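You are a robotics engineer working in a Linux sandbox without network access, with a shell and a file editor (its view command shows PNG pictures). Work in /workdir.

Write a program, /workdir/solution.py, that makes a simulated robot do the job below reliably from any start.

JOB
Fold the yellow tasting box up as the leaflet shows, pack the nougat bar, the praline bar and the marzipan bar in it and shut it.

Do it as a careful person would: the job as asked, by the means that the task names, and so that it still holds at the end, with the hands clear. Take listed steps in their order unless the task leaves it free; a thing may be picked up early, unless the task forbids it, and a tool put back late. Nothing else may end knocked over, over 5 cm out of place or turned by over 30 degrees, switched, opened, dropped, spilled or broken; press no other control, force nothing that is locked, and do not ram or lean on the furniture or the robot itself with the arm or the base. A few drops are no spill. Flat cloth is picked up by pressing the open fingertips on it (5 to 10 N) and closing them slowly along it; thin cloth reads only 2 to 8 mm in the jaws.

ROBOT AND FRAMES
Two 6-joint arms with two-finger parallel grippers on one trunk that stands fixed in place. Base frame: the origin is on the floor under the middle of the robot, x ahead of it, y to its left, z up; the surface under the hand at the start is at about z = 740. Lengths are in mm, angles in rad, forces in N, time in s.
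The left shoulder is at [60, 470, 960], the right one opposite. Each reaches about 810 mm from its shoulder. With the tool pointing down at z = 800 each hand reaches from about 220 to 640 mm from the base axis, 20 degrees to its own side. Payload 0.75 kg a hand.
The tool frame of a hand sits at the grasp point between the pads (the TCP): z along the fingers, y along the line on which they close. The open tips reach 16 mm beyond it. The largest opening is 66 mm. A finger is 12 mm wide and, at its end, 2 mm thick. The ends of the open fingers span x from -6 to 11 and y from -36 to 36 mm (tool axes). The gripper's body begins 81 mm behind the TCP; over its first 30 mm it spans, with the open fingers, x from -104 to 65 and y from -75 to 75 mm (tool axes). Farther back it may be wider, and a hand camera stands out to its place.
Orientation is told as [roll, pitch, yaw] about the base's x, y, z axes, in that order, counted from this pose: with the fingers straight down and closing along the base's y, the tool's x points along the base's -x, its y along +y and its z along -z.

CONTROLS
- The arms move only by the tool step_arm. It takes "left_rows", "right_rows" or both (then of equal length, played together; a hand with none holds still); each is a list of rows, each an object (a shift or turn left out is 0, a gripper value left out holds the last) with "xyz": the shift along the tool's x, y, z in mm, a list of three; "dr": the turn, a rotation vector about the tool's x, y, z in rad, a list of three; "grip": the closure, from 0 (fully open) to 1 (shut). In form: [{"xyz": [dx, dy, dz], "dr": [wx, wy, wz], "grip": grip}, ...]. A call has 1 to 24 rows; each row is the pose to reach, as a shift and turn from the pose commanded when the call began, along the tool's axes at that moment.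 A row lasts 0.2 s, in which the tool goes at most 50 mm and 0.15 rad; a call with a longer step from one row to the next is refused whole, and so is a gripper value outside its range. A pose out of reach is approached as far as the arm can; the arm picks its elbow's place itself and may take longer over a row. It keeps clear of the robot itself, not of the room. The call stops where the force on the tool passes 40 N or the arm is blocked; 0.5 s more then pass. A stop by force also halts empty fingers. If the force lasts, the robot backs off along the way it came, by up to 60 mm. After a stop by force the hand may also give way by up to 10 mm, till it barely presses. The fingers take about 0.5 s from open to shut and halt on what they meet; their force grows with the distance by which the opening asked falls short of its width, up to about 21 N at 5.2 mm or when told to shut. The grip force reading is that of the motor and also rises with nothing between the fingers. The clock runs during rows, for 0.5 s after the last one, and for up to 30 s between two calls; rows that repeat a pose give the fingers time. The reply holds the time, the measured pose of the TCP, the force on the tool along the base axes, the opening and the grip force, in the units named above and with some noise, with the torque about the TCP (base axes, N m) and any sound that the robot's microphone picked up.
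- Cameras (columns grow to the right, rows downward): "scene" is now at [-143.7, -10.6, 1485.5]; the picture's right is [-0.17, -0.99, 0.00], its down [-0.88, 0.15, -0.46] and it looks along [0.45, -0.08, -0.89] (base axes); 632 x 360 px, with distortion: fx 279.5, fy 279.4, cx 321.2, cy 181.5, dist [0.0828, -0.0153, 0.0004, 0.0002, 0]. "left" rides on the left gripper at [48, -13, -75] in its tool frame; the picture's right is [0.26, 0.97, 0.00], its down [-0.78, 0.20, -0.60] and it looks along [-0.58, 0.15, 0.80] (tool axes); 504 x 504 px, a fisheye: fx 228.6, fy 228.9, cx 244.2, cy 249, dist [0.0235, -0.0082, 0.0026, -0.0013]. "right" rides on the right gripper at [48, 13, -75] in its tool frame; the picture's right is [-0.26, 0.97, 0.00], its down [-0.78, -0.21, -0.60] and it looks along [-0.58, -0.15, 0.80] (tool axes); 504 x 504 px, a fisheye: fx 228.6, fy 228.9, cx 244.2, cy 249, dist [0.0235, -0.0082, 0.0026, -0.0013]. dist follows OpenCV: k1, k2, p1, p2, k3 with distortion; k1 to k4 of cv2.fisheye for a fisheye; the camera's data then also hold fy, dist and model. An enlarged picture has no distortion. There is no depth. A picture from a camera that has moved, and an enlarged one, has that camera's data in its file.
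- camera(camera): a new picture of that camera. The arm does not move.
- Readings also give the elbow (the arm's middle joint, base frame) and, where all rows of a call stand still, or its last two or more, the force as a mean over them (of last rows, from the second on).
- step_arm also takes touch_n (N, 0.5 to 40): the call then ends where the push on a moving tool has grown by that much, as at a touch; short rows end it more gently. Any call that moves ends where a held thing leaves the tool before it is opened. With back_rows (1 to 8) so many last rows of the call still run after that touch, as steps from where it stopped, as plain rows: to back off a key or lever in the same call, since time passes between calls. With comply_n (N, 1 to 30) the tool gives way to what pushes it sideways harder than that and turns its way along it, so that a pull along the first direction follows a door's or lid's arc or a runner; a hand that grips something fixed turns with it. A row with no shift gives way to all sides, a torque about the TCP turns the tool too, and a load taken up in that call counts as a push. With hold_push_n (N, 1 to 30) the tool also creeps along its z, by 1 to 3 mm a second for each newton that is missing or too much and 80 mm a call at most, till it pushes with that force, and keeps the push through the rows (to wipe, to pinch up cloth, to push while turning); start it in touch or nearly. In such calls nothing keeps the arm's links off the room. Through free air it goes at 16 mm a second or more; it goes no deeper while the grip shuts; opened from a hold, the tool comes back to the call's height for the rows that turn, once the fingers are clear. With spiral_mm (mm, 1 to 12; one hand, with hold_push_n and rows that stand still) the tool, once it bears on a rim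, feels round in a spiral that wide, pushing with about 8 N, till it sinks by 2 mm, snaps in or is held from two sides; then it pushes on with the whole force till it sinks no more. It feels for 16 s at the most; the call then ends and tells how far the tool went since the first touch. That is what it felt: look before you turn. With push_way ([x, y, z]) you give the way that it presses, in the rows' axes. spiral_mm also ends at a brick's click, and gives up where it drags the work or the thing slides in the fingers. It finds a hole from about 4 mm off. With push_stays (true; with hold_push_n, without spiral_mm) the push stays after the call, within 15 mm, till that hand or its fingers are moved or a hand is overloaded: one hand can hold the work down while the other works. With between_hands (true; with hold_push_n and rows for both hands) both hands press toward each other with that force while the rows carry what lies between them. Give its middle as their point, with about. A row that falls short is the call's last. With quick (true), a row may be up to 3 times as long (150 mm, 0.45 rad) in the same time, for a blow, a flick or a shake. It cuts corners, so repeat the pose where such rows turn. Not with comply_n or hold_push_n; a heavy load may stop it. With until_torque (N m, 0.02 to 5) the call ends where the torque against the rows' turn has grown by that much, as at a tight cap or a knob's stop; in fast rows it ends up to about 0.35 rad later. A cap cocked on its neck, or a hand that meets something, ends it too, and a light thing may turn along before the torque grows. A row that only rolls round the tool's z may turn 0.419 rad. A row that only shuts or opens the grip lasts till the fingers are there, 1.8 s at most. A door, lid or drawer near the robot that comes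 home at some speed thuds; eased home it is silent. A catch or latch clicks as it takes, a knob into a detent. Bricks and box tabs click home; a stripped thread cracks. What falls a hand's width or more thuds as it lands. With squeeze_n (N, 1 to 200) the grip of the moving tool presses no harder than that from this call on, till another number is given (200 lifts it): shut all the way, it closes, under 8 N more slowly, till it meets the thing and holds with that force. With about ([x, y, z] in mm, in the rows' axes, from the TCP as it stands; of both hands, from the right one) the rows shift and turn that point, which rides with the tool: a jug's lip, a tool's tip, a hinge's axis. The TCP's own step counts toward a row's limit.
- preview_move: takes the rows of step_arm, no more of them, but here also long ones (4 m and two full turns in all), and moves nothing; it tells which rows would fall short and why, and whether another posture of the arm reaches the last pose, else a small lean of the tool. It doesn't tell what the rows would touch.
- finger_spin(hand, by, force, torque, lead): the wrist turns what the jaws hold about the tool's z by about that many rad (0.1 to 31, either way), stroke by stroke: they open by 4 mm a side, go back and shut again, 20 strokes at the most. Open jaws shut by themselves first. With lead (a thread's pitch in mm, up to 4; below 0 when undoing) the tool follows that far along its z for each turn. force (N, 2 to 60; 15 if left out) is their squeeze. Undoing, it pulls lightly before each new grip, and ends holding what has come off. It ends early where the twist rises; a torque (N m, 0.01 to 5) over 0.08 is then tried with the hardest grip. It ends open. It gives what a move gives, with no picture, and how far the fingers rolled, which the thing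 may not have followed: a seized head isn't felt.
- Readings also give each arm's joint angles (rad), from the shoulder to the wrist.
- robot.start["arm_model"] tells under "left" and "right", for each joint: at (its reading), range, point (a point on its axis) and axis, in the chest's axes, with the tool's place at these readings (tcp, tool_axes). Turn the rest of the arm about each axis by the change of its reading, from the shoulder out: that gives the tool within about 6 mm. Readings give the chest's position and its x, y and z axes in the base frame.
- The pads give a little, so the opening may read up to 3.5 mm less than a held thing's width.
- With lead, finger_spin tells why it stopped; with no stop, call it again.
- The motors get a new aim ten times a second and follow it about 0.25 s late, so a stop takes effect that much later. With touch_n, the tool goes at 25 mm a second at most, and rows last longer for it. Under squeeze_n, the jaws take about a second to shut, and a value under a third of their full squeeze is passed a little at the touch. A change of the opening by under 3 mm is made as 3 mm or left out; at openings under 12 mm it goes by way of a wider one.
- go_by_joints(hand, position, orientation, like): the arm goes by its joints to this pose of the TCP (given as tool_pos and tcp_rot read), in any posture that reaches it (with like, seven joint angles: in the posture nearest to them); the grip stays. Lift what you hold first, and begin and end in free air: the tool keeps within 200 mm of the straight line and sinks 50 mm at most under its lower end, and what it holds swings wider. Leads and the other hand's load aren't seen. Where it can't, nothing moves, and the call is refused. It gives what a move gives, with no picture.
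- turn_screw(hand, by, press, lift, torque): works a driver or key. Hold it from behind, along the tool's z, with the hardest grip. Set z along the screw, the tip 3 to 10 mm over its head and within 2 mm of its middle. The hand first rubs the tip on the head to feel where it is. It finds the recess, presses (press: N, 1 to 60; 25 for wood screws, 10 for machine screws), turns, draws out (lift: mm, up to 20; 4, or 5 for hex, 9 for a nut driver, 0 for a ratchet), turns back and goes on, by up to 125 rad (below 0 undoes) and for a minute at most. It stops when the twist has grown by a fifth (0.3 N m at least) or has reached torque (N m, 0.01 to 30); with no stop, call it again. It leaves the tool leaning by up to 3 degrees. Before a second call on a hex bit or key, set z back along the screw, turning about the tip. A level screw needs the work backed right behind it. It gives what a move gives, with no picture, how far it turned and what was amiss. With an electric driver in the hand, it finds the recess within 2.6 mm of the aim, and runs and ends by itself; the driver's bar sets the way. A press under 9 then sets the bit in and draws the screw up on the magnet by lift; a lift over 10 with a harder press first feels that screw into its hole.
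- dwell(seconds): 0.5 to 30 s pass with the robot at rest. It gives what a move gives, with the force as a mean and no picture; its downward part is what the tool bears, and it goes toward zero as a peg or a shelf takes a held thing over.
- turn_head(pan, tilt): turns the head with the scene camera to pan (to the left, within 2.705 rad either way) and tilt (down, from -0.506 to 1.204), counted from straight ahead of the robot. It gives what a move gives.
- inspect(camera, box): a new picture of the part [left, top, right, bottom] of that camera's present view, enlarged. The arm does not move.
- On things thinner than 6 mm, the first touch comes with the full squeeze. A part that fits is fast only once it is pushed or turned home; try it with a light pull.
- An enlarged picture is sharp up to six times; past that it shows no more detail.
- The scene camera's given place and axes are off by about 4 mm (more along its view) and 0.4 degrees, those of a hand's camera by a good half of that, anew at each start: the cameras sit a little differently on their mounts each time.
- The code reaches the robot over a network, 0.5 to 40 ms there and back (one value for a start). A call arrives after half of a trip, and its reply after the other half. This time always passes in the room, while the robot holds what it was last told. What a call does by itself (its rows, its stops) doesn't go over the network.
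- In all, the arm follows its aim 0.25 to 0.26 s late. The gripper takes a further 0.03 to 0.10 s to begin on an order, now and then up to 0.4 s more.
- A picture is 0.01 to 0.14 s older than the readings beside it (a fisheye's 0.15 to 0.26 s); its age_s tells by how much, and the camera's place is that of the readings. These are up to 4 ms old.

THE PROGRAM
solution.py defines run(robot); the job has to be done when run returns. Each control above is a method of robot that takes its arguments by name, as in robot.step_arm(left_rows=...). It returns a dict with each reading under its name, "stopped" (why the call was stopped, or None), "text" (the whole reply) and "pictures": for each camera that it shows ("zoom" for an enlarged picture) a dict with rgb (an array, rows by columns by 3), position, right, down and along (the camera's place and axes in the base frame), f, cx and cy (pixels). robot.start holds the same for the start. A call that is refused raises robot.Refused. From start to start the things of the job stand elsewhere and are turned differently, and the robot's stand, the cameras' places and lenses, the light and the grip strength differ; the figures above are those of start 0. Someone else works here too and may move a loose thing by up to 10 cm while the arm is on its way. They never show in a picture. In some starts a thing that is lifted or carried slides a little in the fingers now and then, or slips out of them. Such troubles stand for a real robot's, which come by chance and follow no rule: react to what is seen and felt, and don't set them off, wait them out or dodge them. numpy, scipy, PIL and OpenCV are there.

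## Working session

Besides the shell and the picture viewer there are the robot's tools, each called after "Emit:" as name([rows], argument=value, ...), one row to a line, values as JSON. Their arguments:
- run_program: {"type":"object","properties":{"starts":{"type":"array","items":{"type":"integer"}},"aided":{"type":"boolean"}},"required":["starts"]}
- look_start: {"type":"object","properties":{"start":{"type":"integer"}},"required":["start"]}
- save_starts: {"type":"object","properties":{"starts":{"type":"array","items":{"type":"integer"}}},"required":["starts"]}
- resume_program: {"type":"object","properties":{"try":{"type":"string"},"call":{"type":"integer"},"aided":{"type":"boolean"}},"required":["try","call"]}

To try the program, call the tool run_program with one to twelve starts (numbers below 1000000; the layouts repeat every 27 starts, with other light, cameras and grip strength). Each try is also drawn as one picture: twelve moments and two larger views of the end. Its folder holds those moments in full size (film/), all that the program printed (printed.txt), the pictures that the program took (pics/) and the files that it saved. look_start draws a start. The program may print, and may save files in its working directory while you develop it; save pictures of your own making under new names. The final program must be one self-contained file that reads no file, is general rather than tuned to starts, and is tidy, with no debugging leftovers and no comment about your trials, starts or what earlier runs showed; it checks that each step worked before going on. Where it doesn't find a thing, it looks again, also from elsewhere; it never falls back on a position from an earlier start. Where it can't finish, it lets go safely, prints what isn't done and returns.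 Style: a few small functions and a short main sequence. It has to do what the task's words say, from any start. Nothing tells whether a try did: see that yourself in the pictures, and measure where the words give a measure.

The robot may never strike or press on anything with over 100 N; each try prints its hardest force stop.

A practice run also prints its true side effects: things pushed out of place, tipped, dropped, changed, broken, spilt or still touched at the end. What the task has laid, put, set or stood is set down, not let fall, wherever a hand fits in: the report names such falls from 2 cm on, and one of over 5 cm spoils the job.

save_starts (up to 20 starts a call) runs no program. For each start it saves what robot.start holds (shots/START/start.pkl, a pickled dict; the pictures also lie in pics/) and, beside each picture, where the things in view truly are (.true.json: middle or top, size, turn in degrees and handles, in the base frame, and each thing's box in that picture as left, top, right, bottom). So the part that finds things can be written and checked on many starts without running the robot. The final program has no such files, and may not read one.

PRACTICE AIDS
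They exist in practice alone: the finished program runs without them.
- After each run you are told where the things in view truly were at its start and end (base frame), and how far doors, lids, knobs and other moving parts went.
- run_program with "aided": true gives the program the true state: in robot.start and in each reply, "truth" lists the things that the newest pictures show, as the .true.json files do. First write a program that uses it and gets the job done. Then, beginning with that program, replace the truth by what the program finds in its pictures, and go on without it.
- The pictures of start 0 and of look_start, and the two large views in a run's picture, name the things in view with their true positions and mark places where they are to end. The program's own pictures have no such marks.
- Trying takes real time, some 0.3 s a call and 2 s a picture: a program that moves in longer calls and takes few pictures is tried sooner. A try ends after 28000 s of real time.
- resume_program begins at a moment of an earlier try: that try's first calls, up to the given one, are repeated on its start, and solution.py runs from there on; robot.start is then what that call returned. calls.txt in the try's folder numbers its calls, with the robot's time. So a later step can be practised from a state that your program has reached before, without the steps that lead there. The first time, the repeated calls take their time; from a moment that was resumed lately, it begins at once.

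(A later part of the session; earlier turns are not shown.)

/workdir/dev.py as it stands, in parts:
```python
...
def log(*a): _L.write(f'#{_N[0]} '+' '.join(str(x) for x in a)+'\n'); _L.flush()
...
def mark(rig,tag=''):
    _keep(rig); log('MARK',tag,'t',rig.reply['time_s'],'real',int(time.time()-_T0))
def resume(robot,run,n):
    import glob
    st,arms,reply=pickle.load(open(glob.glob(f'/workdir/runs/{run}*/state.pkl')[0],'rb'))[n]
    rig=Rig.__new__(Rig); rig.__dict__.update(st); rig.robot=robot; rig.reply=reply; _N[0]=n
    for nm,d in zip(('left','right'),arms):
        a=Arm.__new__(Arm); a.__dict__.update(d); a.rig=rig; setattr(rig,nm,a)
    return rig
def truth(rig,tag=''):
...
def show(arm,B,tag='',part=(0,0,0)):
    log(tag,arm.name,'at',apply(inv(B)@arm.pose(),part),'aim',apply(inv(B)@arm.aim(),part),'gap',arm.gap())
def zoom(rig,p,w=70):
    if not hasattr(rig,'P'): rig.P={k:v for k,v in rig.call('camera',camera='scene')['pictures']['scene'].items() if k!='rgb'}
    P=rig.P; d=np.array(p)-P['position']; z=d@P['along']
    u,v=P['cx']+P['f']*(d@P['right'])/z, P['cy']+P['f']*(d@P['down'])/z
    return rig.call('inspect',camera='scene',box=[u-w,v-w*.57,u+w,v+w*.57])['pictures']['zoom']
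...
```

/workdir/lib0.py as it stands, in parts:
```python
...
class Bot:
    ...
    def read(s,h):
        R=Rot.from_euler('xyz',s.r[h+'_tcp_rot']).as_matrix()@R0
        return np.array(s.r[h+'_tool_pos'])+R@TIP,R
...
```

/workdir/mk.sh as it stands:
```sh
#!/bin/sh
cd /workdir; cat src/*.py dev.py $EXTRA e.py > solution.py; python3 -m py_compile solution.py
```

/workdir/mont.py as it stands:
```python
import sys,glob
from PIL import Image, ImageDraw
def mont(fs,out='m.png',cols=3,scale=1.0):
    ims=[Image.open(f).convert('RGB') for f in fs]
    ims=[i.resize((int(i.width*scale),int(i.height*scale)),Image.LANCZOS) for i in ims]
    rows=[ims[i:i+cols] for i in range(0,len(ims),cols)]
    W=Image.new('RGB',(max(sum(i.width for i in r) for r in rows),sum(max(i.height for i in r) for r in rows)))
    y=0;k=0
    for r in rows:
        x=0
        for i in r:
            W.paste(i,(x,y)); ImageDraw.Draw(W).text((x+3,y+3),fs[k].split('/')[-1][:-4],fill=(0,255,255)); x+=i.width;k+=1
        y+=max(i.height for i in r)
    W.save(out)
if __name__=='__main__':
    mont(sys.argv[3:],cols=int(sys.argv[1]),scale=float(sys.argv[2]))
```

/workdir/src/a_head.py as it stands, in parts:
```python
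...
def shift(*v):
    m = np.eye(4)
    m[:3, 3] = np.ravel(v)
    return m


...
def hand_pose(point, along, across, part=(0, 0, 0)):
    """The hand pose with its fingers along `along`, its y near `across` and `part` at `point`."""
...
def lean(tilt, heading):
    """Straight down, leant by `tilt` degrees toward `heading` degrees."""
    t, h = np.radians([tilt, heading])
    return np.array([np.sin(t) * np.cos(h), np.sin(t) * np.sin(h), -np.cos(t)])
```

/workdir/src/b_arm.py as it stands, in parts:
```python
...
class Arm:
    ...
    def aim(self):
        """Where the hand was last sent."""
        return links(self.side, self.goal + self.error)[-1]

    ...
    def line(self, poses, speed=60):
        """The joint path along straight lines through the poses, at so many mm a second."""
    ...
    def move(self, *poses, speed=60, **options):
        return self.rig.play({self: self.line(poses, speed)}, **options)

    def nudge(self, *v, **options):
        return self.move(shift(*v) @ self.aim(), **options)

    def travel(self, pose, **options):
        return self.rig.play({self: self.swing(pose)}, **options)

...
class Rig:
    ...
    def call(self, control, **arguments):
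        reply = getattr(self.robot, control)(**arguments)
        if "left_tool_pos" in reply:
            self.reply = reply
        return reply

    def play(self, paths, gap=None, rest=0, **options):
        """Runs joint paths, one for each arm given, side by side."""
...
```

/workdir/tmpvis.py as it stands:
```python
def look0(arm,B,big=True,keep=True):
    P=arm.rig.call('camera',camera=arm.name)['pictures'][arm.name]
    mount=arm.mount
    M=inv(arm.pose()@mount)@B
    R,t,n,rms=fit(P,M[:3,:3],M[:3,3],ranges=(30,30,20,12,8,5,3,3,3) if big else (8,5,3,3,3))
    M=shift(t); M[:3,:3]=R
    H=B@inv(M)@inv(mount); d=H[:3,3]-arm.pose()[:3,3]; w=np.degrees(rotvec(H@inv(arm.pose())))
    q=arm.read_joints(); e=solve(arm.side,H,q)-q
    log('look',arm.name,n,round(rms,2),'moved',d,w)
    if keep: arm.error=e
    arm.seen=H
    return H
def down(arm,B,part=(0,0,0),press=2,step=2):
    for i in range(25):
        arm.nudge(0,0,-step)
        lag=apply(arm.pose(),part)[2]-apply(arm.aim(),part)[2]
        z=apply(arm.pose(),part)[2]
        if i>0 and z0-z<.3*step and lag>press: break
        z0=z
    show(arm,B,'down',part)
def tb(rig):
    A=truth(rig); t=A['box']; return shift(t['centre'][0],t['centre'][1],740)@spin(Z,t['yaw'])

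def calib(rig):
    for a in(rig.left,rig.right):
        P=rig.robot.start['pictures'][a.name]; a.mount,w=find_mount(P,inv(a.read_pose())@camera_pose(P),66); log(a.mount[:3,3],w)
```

```bash
cd /workdir && cat $(ls -d runs/* | tail -1)/log.txt; ls $(ls -d runs/* | tail -1)/pics | grep png | tr '\n' ' '
```

```text
#37 look right 196 0.27 moved [ 0.2 -3.  -1.7] [-0.1  0.7  0. ]
#42 look right 188 0.27 moved [-1.1  1.5 -1.7] [-0.1  0.1 -0.1]
#43 MARK above t 49.6 real 10
#44 pressed right at [91.1  1.9 -0. ] aim [89.2  0.  -8.5] gap 66.0
#45 TRUTH  BOX [406.0, -15.0, 741.0] -96.0 tilt 0
#46 squeezed right at [89.6  3.4  0.1] aim [89.2  0.  -8.5] gap 55.1
#47 TRUTH  BOX [407.0, -16.0, 741.0] -96.0 tilt 0
#47 MARK  t 56.7 real 24
#48 10 right at [86.7  5.3  2.5] aim [88.   0.  -5.3] gap 52.7
#49 TRUTH  BOX [409.0, -13.0, 741.0] -95.0 tilt 0; right side=8.2
#50 20 right at [83.5  4.6  4.3] aim [87.3 -0.  -2.2] gap 37.6
#51 TRUTH  BOX [408.0, -14.0, 741.0] -95.0 tilt 0
#51 MARK  t 59.5 real 30
041_right.png 046_right.png 051_right.png 055_right.png 058_right.png 060_right.png 062_right.png 063_zoom.png 
```

```bash
cd /workdir && r=runs/014_start9/pics; python3 mont.py 2 1 $r/055_right.png $r/058_right.png $r/060_right.png $r/062_right.png
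```

```text
(no output)
```

View /workdir/m.png

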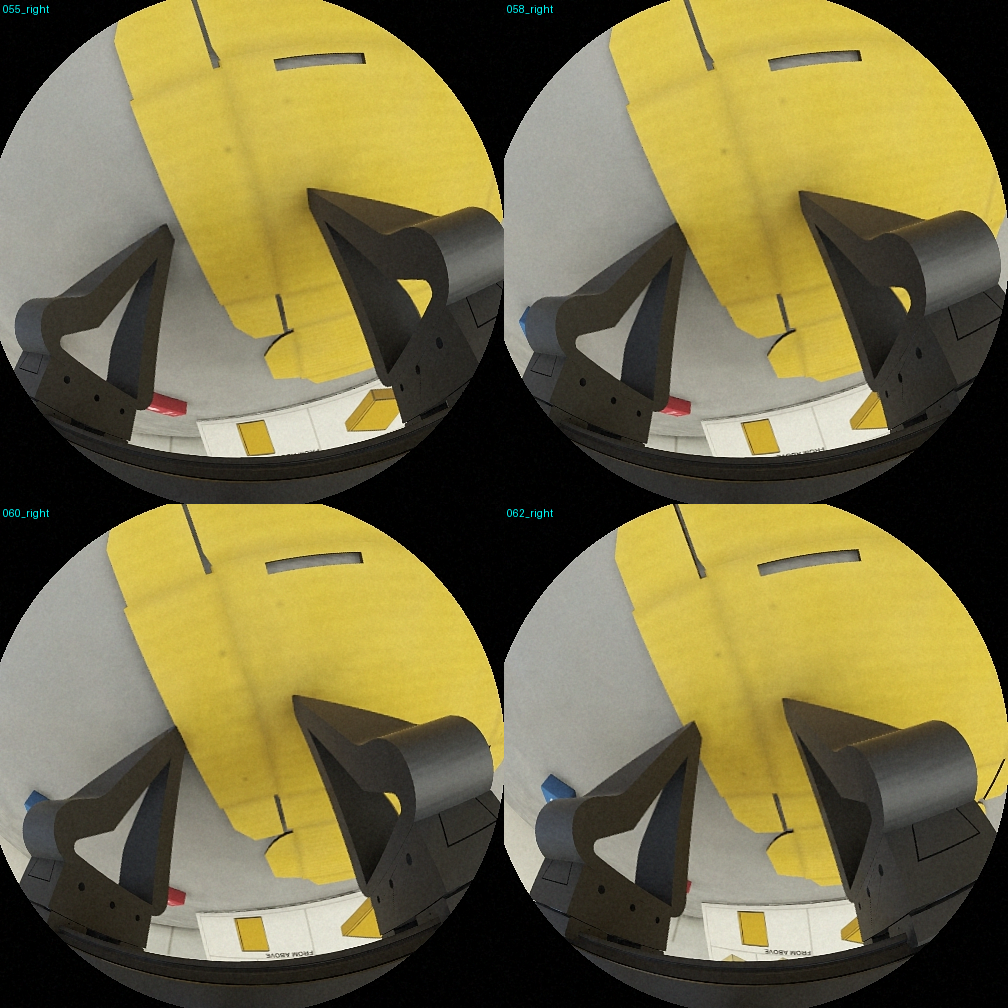

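```bash
cd /workdir
cat > e.py <<'EOF'
def experiment(robot):
    rig=resume(robot,'012',33); L,R=rig.left,rig.right; B=rig.box
    F=[0,-33.5,0]
    def see(tag):
        show(R,B,tag,F); rig.call('camera',camera='scene'); return truth(rig)
    H=lambda x,z:B@hand_pose([x,0,z],lean(18,180),-X,F)
    rig.play({L:L.line([shift(0,0,25)@L.aim()],100),R:R.line([shift(0,0,40)@R.aim()],100)})
    G=lambda z:B@hand_pose([-104,0,z],lean(40,0),X)
    L.travel(G(15),rest=1); look0(L,B); L.move(G(8),rest=1); show(L,B); L.move(G(-12),speed=30); show(L,B)
    R.travel(H(126,20),rest=1); look0(R,B); R.move(H(126,6)); down(R,B,F,step=1.5); mark(rig,'ready')
    for top in (15,25,40,60):
        R.move(H(109,-1),speed=30); see('pushed')
        arc=lambda a:H(-81.5+191*np.cos(np.radians(a)),1+191*np.sin(np.radians(a)))
        last=0
        for a in (4,10,15,25,40,60):
            if a>top: break
            R.move(*[arc(b) for b in np.linspace(last,a,4)[1:]],speed=50); last=a
            if a in(4,10,top): A=see(a)
        R.nudge(0,-30,10); A=see('off'); mark(rig)
        if A.get('left side',0)>1: break
        R.move(H(130,20),rest=1); look0(R,B); R.move(H(126,6)); down(R,B,F,step=1.5)
        if top==25: break
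    zoom(rig,B[:3,3],55)
EOF
EXTRA="vis0.py tmpvis.py" ./mk.sh
```

```text
(no output)
```

Emit:
resume_program(try="012_start9", call=33, aided=true)

```text
start 9: the program ran to its end; ended at 78 s after 48 calls; force stops 0; side effects: none; picture: runs/015_start9/film.png
truly, at the start (base frame, mm): yellow tasting box middle [389.0, -120.0, 741.0], turned -88.0 degrees; nougat bar middle [434.0, -333.0, 750.0], turned 38.0 degrees; yellow tasting box inside top [391.0, -120.0, 743.0], turned -88.0 degrees; praline bar middle [618.0, -309.0, 750.0], turned 114.0 degrees; marzipan bar middle [544.0, 343.0, 750.0], turned -80.0 degrees; yellow tasting box left front ear middle [305.0, -23.0, 741.0], turned to 0.0 degrees (shut 90.0, open 0.0); yellow tasting box right side middle [393.0, -220.0, 741.0], turned to 0.0 degrees (shut 90.0, open 0.0); yellow tasting box left side middle [386.0, -20.0, 741.0], turned to 0.0 degrees (shut 90.0, open 0.0); yellow tasting box right back ear middle [472.0, -217.0, 741.0], turned to 0.0 degrees (shut 90.0, open 0.0); yellow tasting box right front ear middle [312.0, -222.0, 741.0], turned to 0.0 degrees (shut 90.0, open 0.0); yellow tasting box wall top middle [287.0, -123.0, 741.0], turned to -0.0 degrees (shut 90.0, open 0.0); yellow tasting box front wall middle [309.0, -123.0, 741.0], turned to -0.0 degrees (shut 90.0, open 0.0); yellow tasting box inner wall middle [266.0, -124.0, 741.0], turned to -0.0 degrees (shut 90.0, open 0.0); yellow tasting box right lid wing middle [550.0, -205.0, 741.0], turned to 0.0 degrees (shut 90.0, open 0.0); yellow tasting box left back ear middle [465.0, -17.0, 741.0], turned to 0.0 degrees (shut 90.0, open 0.0); yellow tasting box back wall middle [470.0, -117.0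, 741.0], turned to -0.0 degrees (shut 90.0, open 0.0)
truly, at the end (base frame, mm): yellow tasting box middle [446.0, 28.0, 742.0], turned -103.0 degrees; nougat bar middle [434.0, -333.0, 750.0], turned 38.0 degrees; yellow tasting box inside top [447.0, 28.0, 743.0], turned -103.0 degrees; praline bar middle [618.0, -309.0, 750.0], turned 114.0 degrees; marzipan bar middle [544.0, 343.0, 750.0], turned -80.0 degrees; yellow tasting box right side middle [423.0, -70.0, 742.0], turned to -0.0 degrees (shut 90.0, open 0.0); yellow tasting box left front ear middle [389.0, 143.0, 742.0], turned to 0.0 degrees (shut 90.0, open 0.0); yellow tasting box right back ear middle [501.0, -87.0, 742.0], turned to 0.0 degrees (shut 90.0, open 0.0); yellow tasting box right front ear middle [344.0, -51.0, 742.0], turned to 0.0 degrees (shut 90.0, open 0.0); yellow tasting box left side middle [468.0, 126.0, 742.0], turned to 0.0 degrees (shut 90.0, open 0.0); yellow tasting box front wall middle [367.0, 46.0, 742.0], turned to 0.0 degrees (shut 90.0, open 0.0); yellow tasting box wall top middle [346.0, 51.0, 742.0], turned to 0.0 degrees (shut 90.0, open 0.0); yellow tasting box inner wall middle [325.0, 55.0, 742.0], turned to -0.0 degrees (shut 90.0, open 0.0); yellow tasting box back wall middle [524.0, 10.0, 742.0], turned to -0.0 degrees (shut 90.0, open 0.0); yellow tasting box left back ear middle [545.0, 108.0, 742.0], turned to 0.0 degrees (shut 90.0, open 0.0); yellow tasting box right lid wing middle [579.0, -95.0, 742.0], turned to 0.0 degrees (shut 90.0, open 0.0)
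truly, parts that move: yellow tasting box left front ear turns from 90 (shut) to 0 (open) degrees: 0 at the start, 0 to 0 on the way, 0 at the end; yellow tasting box right side turns from 90 (shut) to 0 (open) degrees: 0 at the start, 0 to 0 on the way, -0 at the end; yellow tasting box left side turns from 90 (shut) to 0 (open) degrees: 0 at the start, 0 to 0 on the way, 0 at the end; yellow tasting box right back ear turns from 90 (shut) to 0 (open) degrees: 0 at the start, 0 to 0 on the way, 0 at the end; yellow tasting box right front ear turns from 90 (shut) to 0 (open) degrees: 0 at the start, 0 to 0 on the way, 0 at the end; yellow tasting box wall top turns from 90 (shut) to 0 (open) degrees: -0 at the start, -0 to -0 on the way, 0 at the end; yellow tasting box front wall turns from 90 (shut) to 0 (open) degrees: -0 at the start, -0 to -0 on the way, 0 at the end; yellow tasting box inner wall turns from 90 (shut) to 0 (open) degrees: -0 at the start, -0 to -0 on the way, -0 at the end
```

```bash
cd /workdir && cat $(ls -d runs/* | tail -1)/log.txt; ls $(ls -d runs/* | tail -1)/pics | grep png | tr '\n' ' '
```

```text
#36 look left 96 0.45 moved [ 11.  -12.6 -47.8] [-14.1   3.2  -4.1]
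#37  left at [-101.5   -1.6   11.4] aim [-104.   -0.    8.] gap 0.0
#38  left at [-99.4  -0.9  -8.7] aim [-104.    0.  -12.] gap 0.0
#40 look right 279 0.27 moved [-24.  -36.9  -1.4] [-0.3  0.5  5.2]
#45 down right at [123.4   3.2   2.3] aim [126.  -0.  -0.] gap 66.0
#45 MARK ready t 53.4 real 15
#46 pushed right at [112.    4.6   2.3] aim [109.   0.  -1.] gap 66.0
#47 TRUTH  BOX [444.0, 22.0, 742.0] -102.0 tilt 0
#48 4 right at [110.1  -0.2  11.7] aim [109.    0.   14.3] gap 66.0
#49 TRUTH  BOX [444.0, 23.0, 742.0] -102.0 tilt 0
#50 10 right at [107.    0.9  33. ] aim [106.6   0.   34.2] gap 66.0
#51 TRUTH  BOX [444.0, 23.0, 742.0] -102.0 tilt 0
#52 15 right at [103.8   0.9  48.7] aim [103.   -0.   50.4] gap 66.0
#53 TRUTH  BOX [444.0, 23.0, 742.0] -102.0 tilt 0
#54 off right at [133.7   4.5  58.5] aim [132.8   3.1  60.4] gap 66.0
#55 TRUTH  BOX [444.0, 23.0, 742.0] -102.0 tilt 0
#55 MARK  t 59.0 real 24
#57 look right 271 0.25 moved [-4.8 -7.3  0.3] [ 0.1 -0.4  0.7]
#62 down right at [125.3   2.7   2.6] aim [126.  -0.  -0.] gap 66.0
#63 pushed right at [113.4   5.5   2.7] aim [109.   0.  -1.] gap 66.0
#64 TRUTH  BOX [445.0, 28.0, 742.0] -103.0 tilt 0
#65 4 right at [112.1   1.2  11.8] aim [109.    0.   14.3] gap 66.0
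#66 TRUTH  BOX [446.0, 28.0, 742.0] -103.0 tilt 0
#67 10 right at [107.8   1.   32.5] aim [106.6   0.   34.2] gap 66.0
#68 TRUTH  BOX [446.0, 28.0, 742.0] -103.0 tilt 0
#70 25 right at [92.7  1.9 79.3] aim [91.6 -0.  81.7] gap 66.0
#71 TRUTH  BOX [446.0, 28.0, 742.0] -103.0 tilt 0
#72 off right at [122.5   6.   89.1] aim [121.4   3.1  91.7] gap 66.0
#73 TRUTH  BOX [446.0, 28.0, 742.0] -103.0 tilt 0
#73 MARK  t 71.6 real 38
#75 look right 269 0.25 moved [-1.3 -4.9 -0.3] [-0.1 -0.1  0.4]
#80 down right at [124.    1.4   2.5] aim [126.  -0.  -0.] gap 66.0
041_right.png 045_left.png 049_right.png 057_scene.png 059_scene.png 061_scene.png 063_scene.png 065_scene.png 067_right.png 075_scene.png 077_scene.png 079_scene.png 082_scene.png 084_scene.png 086_right.png 093_zoom.png 
```

```bash
cd /workdir && python3 - <<'EOF'
s=open('tmpvis.py').read()
s=s.replace("    if keep: arm.error=e\n","    if keep and n>140 and np.linalg.norm(d)<25: arm.error=e\n    else: log('  not kept')\n")
open('tmpvis.py','w').write(s)
s=open('e.py').read()
s=s.replace("L.travel(G(15),rest=1); look0(L,B); L.move(G(8),rest=1); show(L,B); L.move(G(-12),speed=30); show(L,B)","L.move(G(25),G(10),rest=1); show(L,B); L.move(G(-12),speed=30); show(L,B)")
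s=s.replace("    R.travel(H(126,20),rest=1); look0(R,B);","    rig.call('camera',camera='scene'); B=tb(rig)\n    R.travel(H(126,20),rest=1); look0(R,B);")
s=s.replace("    zoom(rig,B[:3,3],55)","").replace("mark(rig,'ready')","mark(rig,'ready'); zoom(rig,B[:3,3],55)")
open('e.py','w').write(s)
EOF
EXTRA="vis0.py tmpvis.py" ./mk.sh
```

```text
(no output)
```

Emit:
resume_program(try="012_start9", call=33, aided=true)

```text
start 9: the program ran to its end; ended at 42 s after 2 calls; force stops 0; side effects: none; picture: runs/016_start9/film.png
truly, at the start (base frame, mm): yellow tasting box middle [389.0, -120.0, 741.0], turned -88.0 degrees; nougat bar middle [434.0, -333.0, 750.0], turned 38.0 degrees; yellow tasting box inside top [391.0, -120.0, 743.0], turned -88.0 degrees; praline bar middle [618.0, -309.0, 750.0], turned 114.0 degrees; marzipan bar middle [544.0, 343.0, 750.0], turned -80.0 degrees; yellow tasting box left front ear middle [305.0, -23.0, 741.0], turned to 0.0 degrees (shut 90.0, open 0.0); yellow tasting box right side middle [393.0, -220.0, 741.0], turned to 0.0 degrees (shut 90.0, open 0.0); yellow tasting box left side middle [386.0, -20.0, 741.0], turned to 0.0 degrees (shut 90.0, open 0.0); yellow tasting box right back ear middle [472.0, -217.0, 741.0], turned to 0.0 degrees (shut 90.0, open 0.0); yellow tasting box right front ear middle [312.0, -222.0, 741.0], turned to 0.0 degrees (shut 90.0, open 0.0); yellow tasting box wall top middle [287.0, -123.0, 741.0], turned to -0.0 degrees (shut 90.0, open 0.0); yellow tasting box front wall middle [309.0, -123.0, 741.0], turned to -0.0 degrees (shut 90.0, open 0.0); yellow tasting box inner wall middle [266.0, -124.0, 741.0], turned to -0.0 degrees (shut 90.0, open 0.0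); yellow tasting box right lid wing middle [550.0, -205.0, 741.0], turned to 0.0 degrees (shut 90.0, open 0.0); yellow tasting box left back ear middle [465.0, -17.0, 741.0], turned to 0.0 degrees (shut 90.0, open 0.0); yellow tasting box back wall middle [470.0, -117.0, 741.0], turned to -0.0 degrees (shut 90.0, open 0.0)
truly, at the end (base frame, mm): yellow tasting box middle [406.0, -15.0, 742.0], turned -96.0 degrees; nougat bar middle [434.0, -333.0, 750.0], turned 38.0 degrees; yellow tasting box inside top [407.0, -15.0, 743.0], turned -96.0 degrees; praline bar middle [618.0, -309.0, 750.0], turned 114.0 degrees; marzipan bar middle [544.0, 343.0, 750.0], turned -80.0 degrees; yellow tasting box left side middle [416.0, 85.0, 742.0], turned to 0.0 degrees (shut 90.0, open 0.0); yellow tasting box right side middle [395.0, -114.0, 742.0], turned to 0.0 degrees (shut 90.0, open 0.0); yellow tasting box left back ear middle [495.0, 76.0, 742.0], turned to 0.0 degrees (shut 90.0, open 0.0); yellow tasting box left front ear middle [336.0, 93.0, 742.0], turned to 0.0 degrees (shut 90.0, open 0.0); yellow tasting box right back ear middle [474.0, -123.0, 742.0], turned to 0.0 degrees (shut 90.0, open 0.0); yellow tasting box right front ear middle [315.0, -106.0, 742.0], turned to 0.0 degrees (shut 90.0, open 0.0); yellow tasting box back wall middle [486.0, -23.0, 742.0], turned to -0.0 degrees (shut 90.0, open 0.0); yellow tasting box front wall middle [326.0, -6.0, 742.0], turned to 0.0 degrees (shut 90.0, open 0.0); yellow tasting box wall top middle [304.0, -4.0, 742.0], turned to -0.0 degrees (shut 90.0, open 0.0); yellow tasting box left lid wing middle [572.0, 58.0, 742.0], turned to 0.0 degrees (shut 90.0, open 0.0); yellow tasting box inner wall middle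 [283.0, -2.0, 742.0], turned to -0.0 degrees (shut 90.0, open 0.0)
truly, parts that move: yellow tasting box left front ear turns from 90 (shut) to 0 (open) degrees: 0 at the start, 0 to 0 on the way, 0 at the end; yellow tasting box right side turns from 90 (shut) to 0 (open) degrees: 0 at the start, 0 to 0 on the way, 0 at the end; yellow tasting box left side turns from 90 (shut) to 0 (open) degrees: 0 at the start, 0 to 0 on the way, 0 at the end; yellow tasting box right back ear turns from 90 (shut) to 0 (open) degrees: 0 at the start, 0 to 0 on the way, 0 at the end; yellow tasting box right front ear turns from 90 (shut) to 0 (open) degrees: 0 at the start, 0 to 0 on the way, 0 at the end; yellow tasting box wall top turns from 90 (shut) to 0 (open) degrees: -0 at the start, -0 to -0 on the way, -0 at the end; yellow tasting box front wall turns from 90 (shut) to 0 (open) degrees: -0 at the start, -0 to -0 on the way, 0 at the end; yellow tasting box inner wall turns from 90 (shut) to 0 (open) degrees: -0 at the start, -0 to -0 on the way, -0 at the end
```

```bash
cd /workdir && cat $(ls -d runs/* | tail -1)/log.txt; ls $(ls -d runs/* | tail -1)/pics | grep png | tr '\n' ' '
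```

```text
#35 TXT left hand out of reach, approached as far as the arm can: row 13 (row 13: joint 6 at its end (1 is at the shoulder); short by 4.0 mm and 0.052 rad)
#35 Traceback (most recent call last):
  File "solution.py", line 374, in run
    try: experiment(robot)
         ~~~~~~~~~~^^^^^^^
  File "solution.py", line 469, in experiment
    L.move(G(25),G(10),rest=1); show(L,B); L.move(G(-12),speed=30); show(L,B)
    ~~~~~~^^^^^^^^^^^^^^^^^^^^
  File "solution.py", line 182, in move
    return self.rig.play({self: self.line(poses, speed)}, **options)
           ~~~~~~~~~~~~~^^^^^^^^^^^^^^^^^^^^^^^^^^^^^^^^^^^^^^^^^^^^
  File "solution.py", line 234, in play
    raise Trouble(f"a move fell short: {reply['stopped'] or 'out of reach'}")
<run_path>.Trouble: a move fell short: out of reach

041_right.png 
```

```bash
cd /workdir && python3 - <<'EOF'
s=open('e.py').read()
s=s.replace("lean(40,0),X)","lean(18,20),X)").replace("L.line([shift(0,0,25)@L.aim()],100)","L.line([shift(0,0,60)@L.aim()],100)")
s=s.replace("L.move(G(25),G(10),rest=1);","L.travel(G(60),rest=1); look0(L,B); L.move(G(12),rest=1);")
open('e.py','w').write(s)
EOF
EXTRA="vis0.py tmpvis.py" ./mk.sh
```

```text
(no output)
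```

Emit:
resume_program(try="012_start9", call=33, aided=true)

```text
start 9: the program ran to its end; ended at 71 s after 44 calls; force stops 0; side effects: tasting left side is still touched; picture: runs/017_start9/film.png
truly, at the start (base frame, mm): yellow tasting box middle [389.0, -120.0, 741.0], turned -88.0 degrees; nougat bar middle [434.0, -333.0, 750.0], turned 38.0 degrees; yellow tasting box inside top [391.0, -120.0, 743.0], turned -88.0 degrees; praline bar middle [618.0, -309.0, 750.0], turned 114.0 degrees; marzipan bar middle [544.0, 343.0, 750.0], turned -80.0 degrees; yellow tasting box left front ear middle [305.0, -23.0, 741.0], turned to 0.0 degrees (shut 90.0, open 0.0); yellow tasting box right side middle [393.0, -220.0, 741.0], turned to 0.0 degrees (shut 90.0, open 0.0); yellow tasting box left side middle [386.0, -20.0, 741.0], turned to 0.0 degrees (shut 90.0, open 0.0); yellow tasting box right back ear middle [472.0, -217.0, 741.0], turned to 0.0 degrees (shut 90.0, open 0.0); yellow tasting box right front ear middle [312.0, -222.0, 741.0], turned to 0.0 degrees (shut 90.0, open 0.0); yellow tasting box wall top middle [287.0, -123.0, 741.0], turned to -0.0 degrees (shut 90.0, open 0.0); yellow tasting box front wall middle [309.0, -123.0, 741.0], turned to -0.0 degrees (shut 90.0, open 0.0); yellow tasting box inner wall middle [266.0, -124.0, 741.0], turned to -0.0 degrees (shut 90.0, open 0.0); yellow tasting box right lid wing middle [550.0, -205.0, 741.0], turned to 0.0 degrees (shut 90.0, open 0.0); yellow tasting box left back ear middle [465.0, -17.0, 741.0], turned to 0.0 degrees (shut 90.0, open 0.0); yellow tasting box back wall middle [470.0, -117.0, 741.0], turned to -0.0 degrees (shut 90.0, open 0.0)
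truly, at the end (base frame, mm): yellow tasting box middle [415.0, -22.0, 744.0], turned -95.0 degrees; nougat bar middle [434.0, -333.0, 750.0], turned 38.0 degrees; yellow tasting box inside top [417.0, -22.0, 745.0], turned -95.0 degrees; praline bar middle [618.0, -309.0, 750.0], turned 114.0 degrees; marzipan bar middle [544.0, 343.0, 750.0], turned -80.0 degrees; yellow tasting box left side middle [424.0, 78.0, 741.0], turned to 1.5 degrees (shut 90.0, open 0.0); yellow tasting box left front ear middle [344.0, 85.0, 742.0], turned to 0.2 degrees (shut 90.0, open 0.0); yellow tasting box left back ear middle [503.0, 70.0, 742.0], turned to 0.1 degrees (shut 90.0, open 0.0); yellow tasting box right side middle [406.0, -121.0, 747.0], turned to 0.9 degrees (shut 90.0, open 0.0); yellow tasting box front wall middle [335.0, -14.0, 744.0], turned to 0.6 degrees (shut 90.0, open 0.0); yellow tasting box right back ear middle [485.0, -128.0, 747.0], turned to -0.1 degrees (shut 90.0, open 0.0); yellow tasting box right front ear middle [325.0, -113.0, 747.0], turned to -0.2 degrees (shut 90.0, open 0.0); yellow tasting box back wall middle [495.0, -29.0, 744.0], turned to 0.1 degrees (shut 90.0, open 0.0); yellow tasting box wall top middle [313.0, -12.0, 744.0], turned to -0.0 degrees (shut 90.0, open 0.0); yellow tasting box inner wall middle [292.0, -10.0, 744.0], turned to -0.0 degrees (shut 90.0, open 0.0); yellow tasting box left lid wing middle [580.0, 54.0, 742.0], turned to 1.4 degrees (shut 90.0, open 0.0)
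truly, parts that move: yellow tasting box left front ear turns from 90 (shut) to 0 (open) degrees: 0 at the start, 0 to 0.2 on the way, 0.2 at the end; yellow tasting box right side turns from 90 (shut) to 0 (open) degrees: 0 at the start, 0 to 3.7 on the way, 0.9 at the end; yellow tasting box left side turns from 90 (shut) to 0 (open) degrees: 0 at the start, 0 to 21.6 on the way, 1.5 at the end; yellow tasting box right back ear turns from 90 (shut) to 0 (open) degrees: 0 at the start, -0.1 to 0 on the way, -0.1 at the end; yellow tasting box right front ear turns from 90 (shut) to 0 (open) degrees: 0 at the start, -0.2 to 0 on the way, -0.2 at the end; yellow tasting box wall top turns from 90 (shut) to 0 (open) degrees: -0 at the start, -0 to -0 on the way, -0 at the end; yellow tasting box front wall turns from 90 (shut) to 0 (open) degrees: -0 at the start, -0 to 1.6 on the way, 0.6 at the end; yellow tasting box inner wall turns from 90 (shut) to 0 (open) degrees: -0 at the start, -0 to -0 on the way, -0 at the end
```

```bash
cd /workdir && cat $(ls -d runs/* | tail -1)/log.txt; ls $(ls -d runs/* | tail -1)/pics | grep png | tr '\n' ' '
```

```text
#36 look left 190 0.27 moved [0.  1.9 0.6] [0.7 0.2 0.4]
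#37  left at [-102.5   -2.9   14.4] aim [-104.   -0.   12.] gap 0.0
#38  left at [-95.2   3.8   5.2] aim [-104.    0.  -12.] gap 0.0
#39 TRUTH  BOX [412.0, -21.0, 742.0] -96.0 tilt 0
#41 look right 270 0.27 moved [-0.1 -3.7 -1.5] [-0.1  0.8 -0.1]
#47 down right at [124.6   2.5   0.9] aim [126.   -0.   -1.5] gap 66.0
#47 MARK ready t 52.0 real 18
#49 pushed right at [118.    5.1   0.9] aim [109.   0.  -1.] gap 66.0
#50 TRUTH  BOX [413.0, -21.0, 742.0] -96.0 tilt 0
#51 4 right at [117.8   4.6  10.1] aim [109.    0.   14.3] gap 66.0
#52 TRUTH  BOX [413.0, -21.0, 745.0] -96.0 tilt 3; left side=2.6; back wall=0.8
#53 10 right at [116.3   4.4  28.8] aim [106.6   0.   34.2] gap 66.0
#54 TRUTH  BOX [413.0, -20.0, 752.0] -96.0 tilt 8; left side=7.7; right side=1.1; back wall=2.1; front wall=1.1
#55 15 right at [113.    4.5  44.9] aim [103.    0.   50.4] gap 66.0
#56 TRUTH  BOX [413.0, -19.0, 759.0] -96.0 tilt 12; left side=12.1; right side=2.6; back wall=3.1; front wall=1.5
#57 off right at [133.7   2.8  58.6] aim [132.8   3.1  60.4] gap 66.0
#58 TRUTH  BOX [413.0, -21.0, 742.0] -96.0 tilt 0; right side=1.0; front wall=0.7; left lid wing=1.1
#58 MARK  t 57.7 real 30
#60 look right 268 0.28 moved [0.2 0.2 0.1] [-0.2 -0.4  0.1]
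#66 down right at [126.4   1.9   1.1] aim [126.    0.   -1.5] gap 66.0
#67 pushed right at [117.8   4.6   0.9] aim [109.  -0.  -1.] gap 66.0
#68 TRUTH  BOX [413.0, -21.0, 742.0] -96.0 tilt 0; right side=1.0; front wall=0.7
#69 4 right at [117.9   3.4   9.4] aim [109.    0.   14.3] gap 66.0
#70 TRUTH  BOX [413.0, -21.0, 745.0] -96.0 tilt 2; left side=2.3; right side=0.9; front wall=0.7
#71 10 right at [116.1   3.7  30.1] aim [106.6   0.   34.2] gap 66.0
#72 TRUTH  BOX [413.0, -20.0, 753.0] -96.0 tilt 8; left side=8.2; right side=0.9; back wall=2.1; front wall=1.1
#74 25 right at [102.4   5.9  78. ] aim [91.6 -0.  81.7] gap 66.0
#75 TRUTH  BOX [415.0, -15.0, 772.0] -95.0 tilt 22; left side=21.6; right side=3.7; front wall=1.6; back wall=5.4
#76 off right at [122.5   3.1  91.7] aim [121.4   3.1  91.7] gap 66.0
#77 TRUTH  BOX [415.0, -22.0, 744.0] -95.0 tilt 2; left side=1.5; right side=0.9; front wall=0.6; left lid wing=1.4
#77 MARK  t 71.0 real 53
041_right.png 045_left.png 048_scene.png 050_right.png 058_zoom.png 060_scene.png 062_scene.png 064_scene.png 066_scene.png 068_scene.png 070_right.png 079_scene.png 081_scene.png 083_scene.png 086_scene.png 088_scene.png 
```

```bash
cd /workdir
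cat > e.py <<'EOF'
def experiment(robot):
    rig=resume(robot,'017',47); L,R=rig.left,rig.right
    rig.call('camera',camera='scene'); B=tb(rig)
    F=[0,-33.5,0]
    def see(tag):
        show(R,B,tag,F); rig.call('camera',camera='scene'); return truth(rig)
    H=lambda x,z,t=18:B@hand_pose([x,0,z],lean(t,180),-X,F)
    R.move(H(109,-1),speed=30)
    arc=lambda a,r=191,t=18:H(-81.5+r*np.cos(np.radians(a)),1+r*np.sin(np.radians(a)),t)
    R.move(*[arc(b) for b in np.linspace(3,45,15)],speed=60); see(45); zoom(rig,B[:3,3],65)
    R.move(*[arc(b) for b in np.linspace(42,33,4)],speed=60); see(33)
    R.move(*[arc(b,205) for b in np.linspace(30,27,2)],speed=60); R.nudge(0,-25,0); see('off'); mark(rig)
    rig.call('dwell',seconds=10); see('10 s'); zoom(rig,B[:3,3],65)
EOF
EXTRA="vis0.py tmpvis.py" ./mk.sh; sed -n 45,49p runs/017_start9/calls.txt | cut -c1-150
```

```text
45 50.6 s step_arm
46 51.3 s step_arm
47 52.0 s step_arm
48 52.1 s inspect
49 53.2 s step_arm
```

Emit:
resume_program(try="017_start9", call=47, aided=true)

```text
start 9: the program ran to its end; ended at 71 s after 13 calls; force stops 0; side effects: tasting left side is still touched; picture: runs/018_start9/film.png
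truly, at the start (base frame, mm): yellow tasting box middle [389.0, -120.0, 741.0], turned -88.0 degrees; nougat bar middle [434.0, -333.0, 750.0], turned 38.0 degrees; yellow tasting box inside top [391.0, -120.0, 743.0], turned -88.0 degrees; praline bar middle [618.0, -309.0, 750.0], turned 114.0 degrees; marzipan bar middle [544.0, 343.0, 750.0], turned -80.0 degrees; yellow tasting box left front ear middle [305.0, -23.0, 741.0], turned to 0.0 degrees (shut 90.0, open 0.0); yellow tasting box right side middle [393.0, -220.0, 741.0], turned to 0.0 degrees (shut 90.0, open 0.0); yellow tasting box left side middle [386.0, -20.0, 741.0], turned to 0.0 degrees (shut 90.0, open 0.0); yellow tasting box right back ear middle [472.0, -217.0, 741.0], turned to 0.0 degrees (shut 90.0, open 0.0); yellow tasting box right front ear middle [312.0, -222.0, 741.0], turned to 0.0 degrees (shut 90.0, open 0.0); yellow tasting box wall top middle [287.0, -123.0, 741.0], turned to -0.0 degrees (shut 90.0, open 0.0); yellow tasting box front wall middle [309.0, -123.0, 741.0], turned to -0.0 degrees (shut 90.0, open 0.0); yellow tasting box inner wall middle [266.0, -124.0, 741.0], turned to -0.0 degrees (shut 90.0, open 0.0); yellow tasting box right lid wing middle [550.0, -205.0, 741.0], turned to 0.0 degrees (shut 90.0, open 0.0); yellow tasting box left back ear middle [465.0, -17.0, 741.0], turned to 0.0 degrees (shut 90.0, open 0.0); yellow tasting box back wall middle [470.0, -117.0, 741.0], turned to -0.0 degrees (shut 90.0, open 0.0)
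truly, at the end (base frame, mm): yellow tasting box middle [416.0, -21.0, 747.0], turned -95.0 degrees; nougat bar middle [434.0, -333.0, 750.0], turned 38.0 degrees; yellow tasting box inside top [417.0, -21.0, 749.0], turned -95.0 degrees; praline bar middle [618.0, -309.0, 750.0], turned 114.0 degrees; marzipan bar middle [544.0, 343.0, 750.0], turned -80.0 degrees; yellow tasting box left side middle [424.0, 79.0, 741.0], turned to 4.2 degrees (shut 90.0, open 0.0); yellow tasting box left front ear middle [344.0, 86.0, 742.0], turned to 0.1 degrees (shut 90.0, open 0.0); yellow tasting box left back ear middle [504.0, 72.0, 742.0], turned to 0.2 degrees (shut 90.0, open 0.0); yellow tasting box right side middle [407.0, -120.0, 755.0], turned to 1.0 degrees (shut 90.0, open 0.0); yellow tasting box right back ear middle [486.0, -127.0, 755.0], turned to 0.0 degrees (shut 90.0, open 0.0); yellow tasting box front wall middle [336.0, -14.0, 748.0], turned to 0.9 degrees (shut 90.0, open 0.0); yellow tasting box right front ear middle [326.0, -113.0, 755.0], turned to 0.0 degrees (shut 90.0, open 0.0); yellow tasting box back wall middle [496.0, -28.0, 748.0], turned to 0.4 degrees (shut 90.0, open 0.0); yellow tasting box wall top middle [314.0, -12.0, 748.0], turned to -0.0 degrees (shut 90.0, open 0.0); yellow tasting box inner wall middle [293.0, -10.0, 748.0], turned to -0.0 degrees (shut 90.0, open 0.0); yellow tasting box left lid wing middle [581.0, 56.0, 742.0], turned to 2.1 degrees (shut 90.0, open 0.0)
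truly, parts that move: yellow tasting box left front ear turns from 90 (shut) to 0 (open) degrees: 0 at the start, 0 to 0.1 on the way, 0.1 at the end; yellow tasting box right side turns from 90 (shut) to 0 (open) degrees: 0 at the start, 0 to 9.3 on the way, 1 at the end; yellow tasting box left side turns from 90 (shut) to 0 (open) degrees: 0 at the start, 0 to 41.5 on the way, 4.2 at the end; yellow tasting box right back ear turns from 90 (shut) to 0 (open) degrees: 0 at the start, 0 to 0 on the way, 0 at the end; yellow tasting box right front ear turns from 90 (shut) to 0 (open) degrees: 0 at the start, 0 to 0 on the way, 0 at the end; yellow tasting box wall top turns from 90 (shut) to 0 (open) degrees: -0 at the start, -0 to -0 on the way, -0 at the end; yellow tasting box front wall turns from 90 (shut) to 0 (open) degrees: -0 at the start, -0 to 3.2 on the way, 0.9 at the end; yellow tasting box inner wall turns from 90 (shut) to 0 (open) degrees: -0 at the start, -0 to -0 on the way, -0 at the end
```

```bash
cd /workdir && cat $(ls -d runs/* | tail -1)/log.txt; ls $(ls -d runs/* | tail -1)/pics | grep png | tr '\n' ' '
```

```text
#48 TRUTH  BOX [412.0, -21.0, 742.0] -96.0 tilt 0
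#50 45 right at [ 61.8   7.2 138.9] aim [ 53.6  -0.  136.1] gap 66.0
#51 TRUTH  BOX [417.0, 1.0, 796.0] -95.0 tilt 42; left side=41.5; right side=9.3; front wall=3.1; back wall=11.7
#53 33 right at [ 87.1   8.2 106.6] aim [ 78.7   0.  105. ] gap 66.0
#54 TRUTH  BOX [417.0, -9.0, 783.0] -95.0 tilt 31; left side=30.6; right side=5.5; front wall=3.2; back wall=7.0
#56 off right at [126.4   2.4  92.3] aim [126.    2.6  94.1] gap 66.0
#57 TRUTH  BOX [416.0, -21.0, 747.0] -95.0 tilt 4; left side=4.2; right side=1.0; front wall=0.9; left lid wing=2.1
#57 MARK  t 60.3 real 30
#58 10 s right at [127.    1.7  92. ] aim [126.    2.6  94.1] gap 66.0
#59 TRUTH  BOX [416.0, -21.0, 747.0] -95.0 tilt 4; left side=4.2; right side=1.0; front wall=0.9; left lid wing=2.1
059_scene.png 062_scene.png 063_zoom.png 065_scene.png 068_scene.png 071_scene.png 072_zoom.png 
```

```bash
cd /workdir && cat > e.py <<'EOF'
def experiment(robot):
    rig=resume(robot,'018',57); L,R=rig.left,rig.right
    rig.call('camera',camera='scene'); B=tb(rig)
    F=[0,-33.5,0]
    def see(tag):
        show(R,B,tag,F); rig.call('camera',camera='right'); return truth(rig)
    H=lambda x,z,t=50:B@hand_pose([x,0,z],lean(t,180),-X,F)
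    R.travel(H(140,60),rest=1); R.move(H(135,25),H(130,3),H(105,3),rest=1); see('under'); zoom(rig,B[:3,3],65)
    G=lambda x,z:B@hand_pose([x,0,z],lean(18,20),X)
    L.move(G(-104,40),G(-45,40),G(-45,-10),speed=80); see('held'); mark(rig)
    B=tb(rig)
    P=lambda a,r=27:H(81.5+r*np.cos(np.radians(a))+1.5*np.sin(np.radians(a)),1.5+r*np.sin(np.radians(a))-1.5*np.cos(np.radians(a)))
    for top in (60,90,115,140,165):
        R.move(*[P(a) for a in np.linspace(10,top,8)],speed=60); see(top)
        if top==115: zoom(rig,B[:3,3],65)
        R.move(*[P(a) for a in np.linspace(top,8,8)],speed=100); see('released')
    mark(rig); zoom(rig,B[:3,3],65)
EOF
EXTRA="vis0.py tmpvis.py" ./mk.sh
```

```text
(no output)
```

Emit:
resume_program(try="018_start9", call=57, aided=true)

```text
start 9: the program ran to its end; ended at 89 s after 29 calls; force stops 0; side effects: tasting is still touched; picture: runs/019_start9/film.png
truly, at the start (base frame, mm): yellow tasting box middle [389.0, -120.0, 741.0], turned -88.0 degrees; nougat bar middle [434.0, -333.0, 750.0], turned 38.0 degrees; yellow tasting box inside top [391.0, -120.0, 743.0], turned -88.0 degrees; praline bar middle [618.0, -309.0, 750.0], turned 114.0 degrees; marzipan bar middle [544.0, 343.0, 750.0], turned -80.0 degrees; yellow tasting box left front ear middle [305.0, -23.0, 741.0], turned to 0.0 degrees (shut 90.0, open 0.0); yellow tasting box right side middle [393.0, -220.0, 741.0], turned to 0.0 degrees (shut 90.0, open 0.0); yellow tasting box left side middle [386.0, -20.0, 741.0], turned to 0.0 degrees (shut 90.0, open 0.0); yellow tasting box right back ear middle [472.0, -217.0, 741.0], turned to 0.0 degrees (shut 90.0, open 0.0); yellow tasting box right front ear middle [312.0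, -222.0, 741.0], turned to 0.0 degrees (shut 90.0, open 0.0); yellow tasting box wall top middle [287.0, -123.0, 741.0], turned to -0.0 degrees (shut 90.0, open 0.0); yellow tasting box front wall middle [309.0, -123.0, 741.0], turned to -0.0 degrees (shut 90.0, open 0.0); yellow tasting box inner wall middle [266.0, -124.0, 741.0], turned to -0.0 degrees (shut 90.0, open 0.0); yellow tasting box right lid wing middle [550.0, -205.0, 741.0], turned to 0.0 degrees (shut 90.0, open 0.0); yellow tasting box left back ear middle [465.0, -17.0, 741.0], turned to 0.0 degrees (shut 90.0, open 0.0); yellow tasting box back wall middle [470.0, -117.0, 741.0], turned to -0.0 degrees (shut 90.0, open 0.0)
truly, at the end (base frame, mm): yellow tasting box middle [424.0, -16.0, 741.0], turned -94.0 degrees; nougat bar middle [434.0, -333.0, 750.0], turned 38.0 degrees; yellow tasting box inside top [425.0, -16.0, 743.0], turned -94.0 degrees; praline bar middle [618.0, -309.0, 750.0], turned 114.0 degrees; marzipan bar middle [544.0, 343.0, 750.0], turned -80.0 degrees; yellow tasting box right side middle [417.0, -103.0, 759.0], turned to 72.2 degrees (shut 90.0, open 0.0); yellow tasting box left side middle [431.0, 83.0, 745.0], turned to 11.7 degrees (shut 90.0, open 0.0); yellow tasting box right front ear middle [336.0, -99.0, 758.0], turned to -4.7 degrees (shut 90.0, open 0.0); yellow tasting box front wall middle [343.0, -10.0, 742.0], turned to 0.5 degrees (shut 90.0, open 0.0); yellow tasting box right back ear middle [496.0, -111.0, 758.0], turned to -4.7 degrees (shut 90.0, open 0.0); yellow tasting box back wall middle [504.0, -22.0, 742.0], turned to 0.0 degrees (shut 90.0, open 0.0); yellow tasting box left front ear middle [350.0, 89.0, 745.0], turned to 0.1 degrees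 (shut 90.0, open 0.0); yellow tasting box left back ear middle [510.0, 77.0, 745.0], turned to 0.2 degrees (shut 90.0, open 0.0); yellow tasting box wall top middle [322.0, -9.0, 742.0], turned to -0.0 degrees (shut 90.0, open 0.0); yellow tasting box inner wall middle [300.0, -7.0, 742.0], turned to -0.0 degrees (shut 90.0, open 0.0); yellow tasting box lid middle [578.0, -28.0, 742.0], turned to -0.1 degrees (shut 90.0, open 0.0)
truly, parts that move: yellow tasting box left front ear turns from 90 (shut) to 0 (open) degrees: 0 at the start, 0 to 0.1 on the way, 0.1 at the end; yellow tasting box right side turns from 90 (shut) to 0 (open) degrees: 0 at the start, 0 to 141.7 on the way, 72.2 at the end; yellow tasting box left side turns from 90 (shut) to 0 (open) degrees: 0 at the start, 0 to 41.5 on the way, 11.7 at the end; yellow tasting box right back ear turns from 90 (shut) to 0 (open) degrees: 0 at the start, -12.8 to 0 on the way, -4.7 at the end; yellow tasting box right front ear turns from 90 (shut) to 0 (open) degrees: 0 at the start, -12.8 to 0 on the way, -4.7 at the end; yellow tasting box wall top turns from 90 (shut) to 0 (open) degrees: -0 at the start, -0 to -0 on the way, -0 at the end; yellow tasting box front wall turns from 90 (shut) to 0 (open) degrees: -0 at the start, -0 to 3.2 on the way, 0.5 at the end; yellow tasting box inner wall turns from 90 (shut) to 0 (open) degrees: -0 at the start, -0 to -0 on the way, -0 at the end
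```

```bash
cd /workdir && cat $(ls -d runs/* | tail -1)/log.txt; ls $(ls -d runs/* | tail -1)/pics | grep png | tr '\n' ' '
```

```text
#58 TRUTH  BOX [416.0, -21.0, 747.0] -95.0 tilt 4; left side=4.2; right side=1.0; front wall=0.9; left lid wing=2.1
#60 under right at [106.    1.5   2.9] aim [105.  -0.   3.] gap 66.0
#61 TRUTH  BOX [416.0, -21.0, 747.0] -95.0 tilt 4; left side=4.2; right side=1.0; front wall=0.9
#63 held right at [105.7   1.9   2.9] aim [105.  -0.   3.] gap 66.0
#64 TRUTH  BOX [415.0, -20.0, 742.0] -96.0 tilt 1; right side=10.6; left side=11.7; front wall=0.9
#64 MARK  t 67.7 real 27
#64 TRUTH  BOX [415.0, -20.0, 742.0] -96.0 tilt 1; right side=10.6; left side=11.7; front wall=0.9
#65 60 right at [104.1   2.5  15.2] aim [96.3  0.  24.1] gap 66.0
#66 TRUTH  BOX [416.0, -22.0, 744.0] -96.0 tilt 2; right side=24.9; left side=11.7; front wall=0.9
#67 released right at [110.9  -0.6   2.8] aim [108.4  -0.    3.8] gap 66.0
#68 TRUTH  BOX [417.0, -22.0, 741.0] -96.0 tilt 0; right side=13.0; left side=11.7; front wall=0.9
#69 90 right at [92.   4.9 23.7] aim [83.  -0.  28.5] gap 66.0
#70 TRUTH  BOX [420.0, -20.0, 741.0] -94.0 tilt 0; right side=64.7; left side=11.7; front wall=0.9
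#71 released right at [110.3   0.1   3. ] aim [108.4  -0.    3.8] gap 66.0
#72 TRUTH  BOX [420.0, -20.0, 741.0] -95.0 tilt 0; right side=30.9; left side=11.7; front wall=0.9
#73 115 right at [77.8  4.7 23.6] aim [71.4 -0.  26.6] gap 66.0
#74 TRUTH  BOX [420.0, -20.0, 741.0] -94.0 tilt 0; right side=99.7; left side=11.7; front wall=0.9
#76 released right at [110.    0.9   3.1] aim [108.4  -0.    3.8] gap 66.0
#77 TRUTH  BOX [420.0, -20.0, 741.0] -95.0 tilt 0; right side=48.9; left side=11.7; front wall=0.9
#78 140 right at [67.8  6.3 19.7] aim [61.8 -0.  20. ] gap 66.0
#79 TRUTH  BOX [420.0, -20.0, 741.0] -95.0 tilt 0; right side=131.0; left side=11.7; front wall=0.6
#80 released right at [109.7   0.4   3.8] aim [108.4  -0.    3.8] gap 66.0
#81 TRUTH  BOX [420.0, -20.0, 741.0] -95.0 tilt 0; right side=65.8; left side=11.7; front wall=0.6
#82 165 right at [60.2  8.6 17. ] aim [55.8  0.   9.9] gap 65.8
#83 TRUTH  BOX [424.0, -16.0, 741.0] -94.0 tilt 0; right side=141.7; left side=11.7; right back ear=-12.8; right front ear=-12.8
#84 released right at [110.    0.4   3.4] aim [108.4  -0.    3.8] gap 66.0
#85 TRUTH  BOX [424.0, -16.0, 741.0] -94.0 tilt 0; right side=72.2; left side=11.7; right front ear=-4.7; right back ear=-4.7
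#85 MARK  t 89.3 real 64
071_scene.png 072_scene.png 075_right.png 076_zoom.png 079_right.png 081_right.png 083_right.png 086_right.png 088_right.png 090_right.png 091_zoom.png 094_right.png 096_right.png 098_right.png 101_right.png 103_right.png 104_zoom.png 
```

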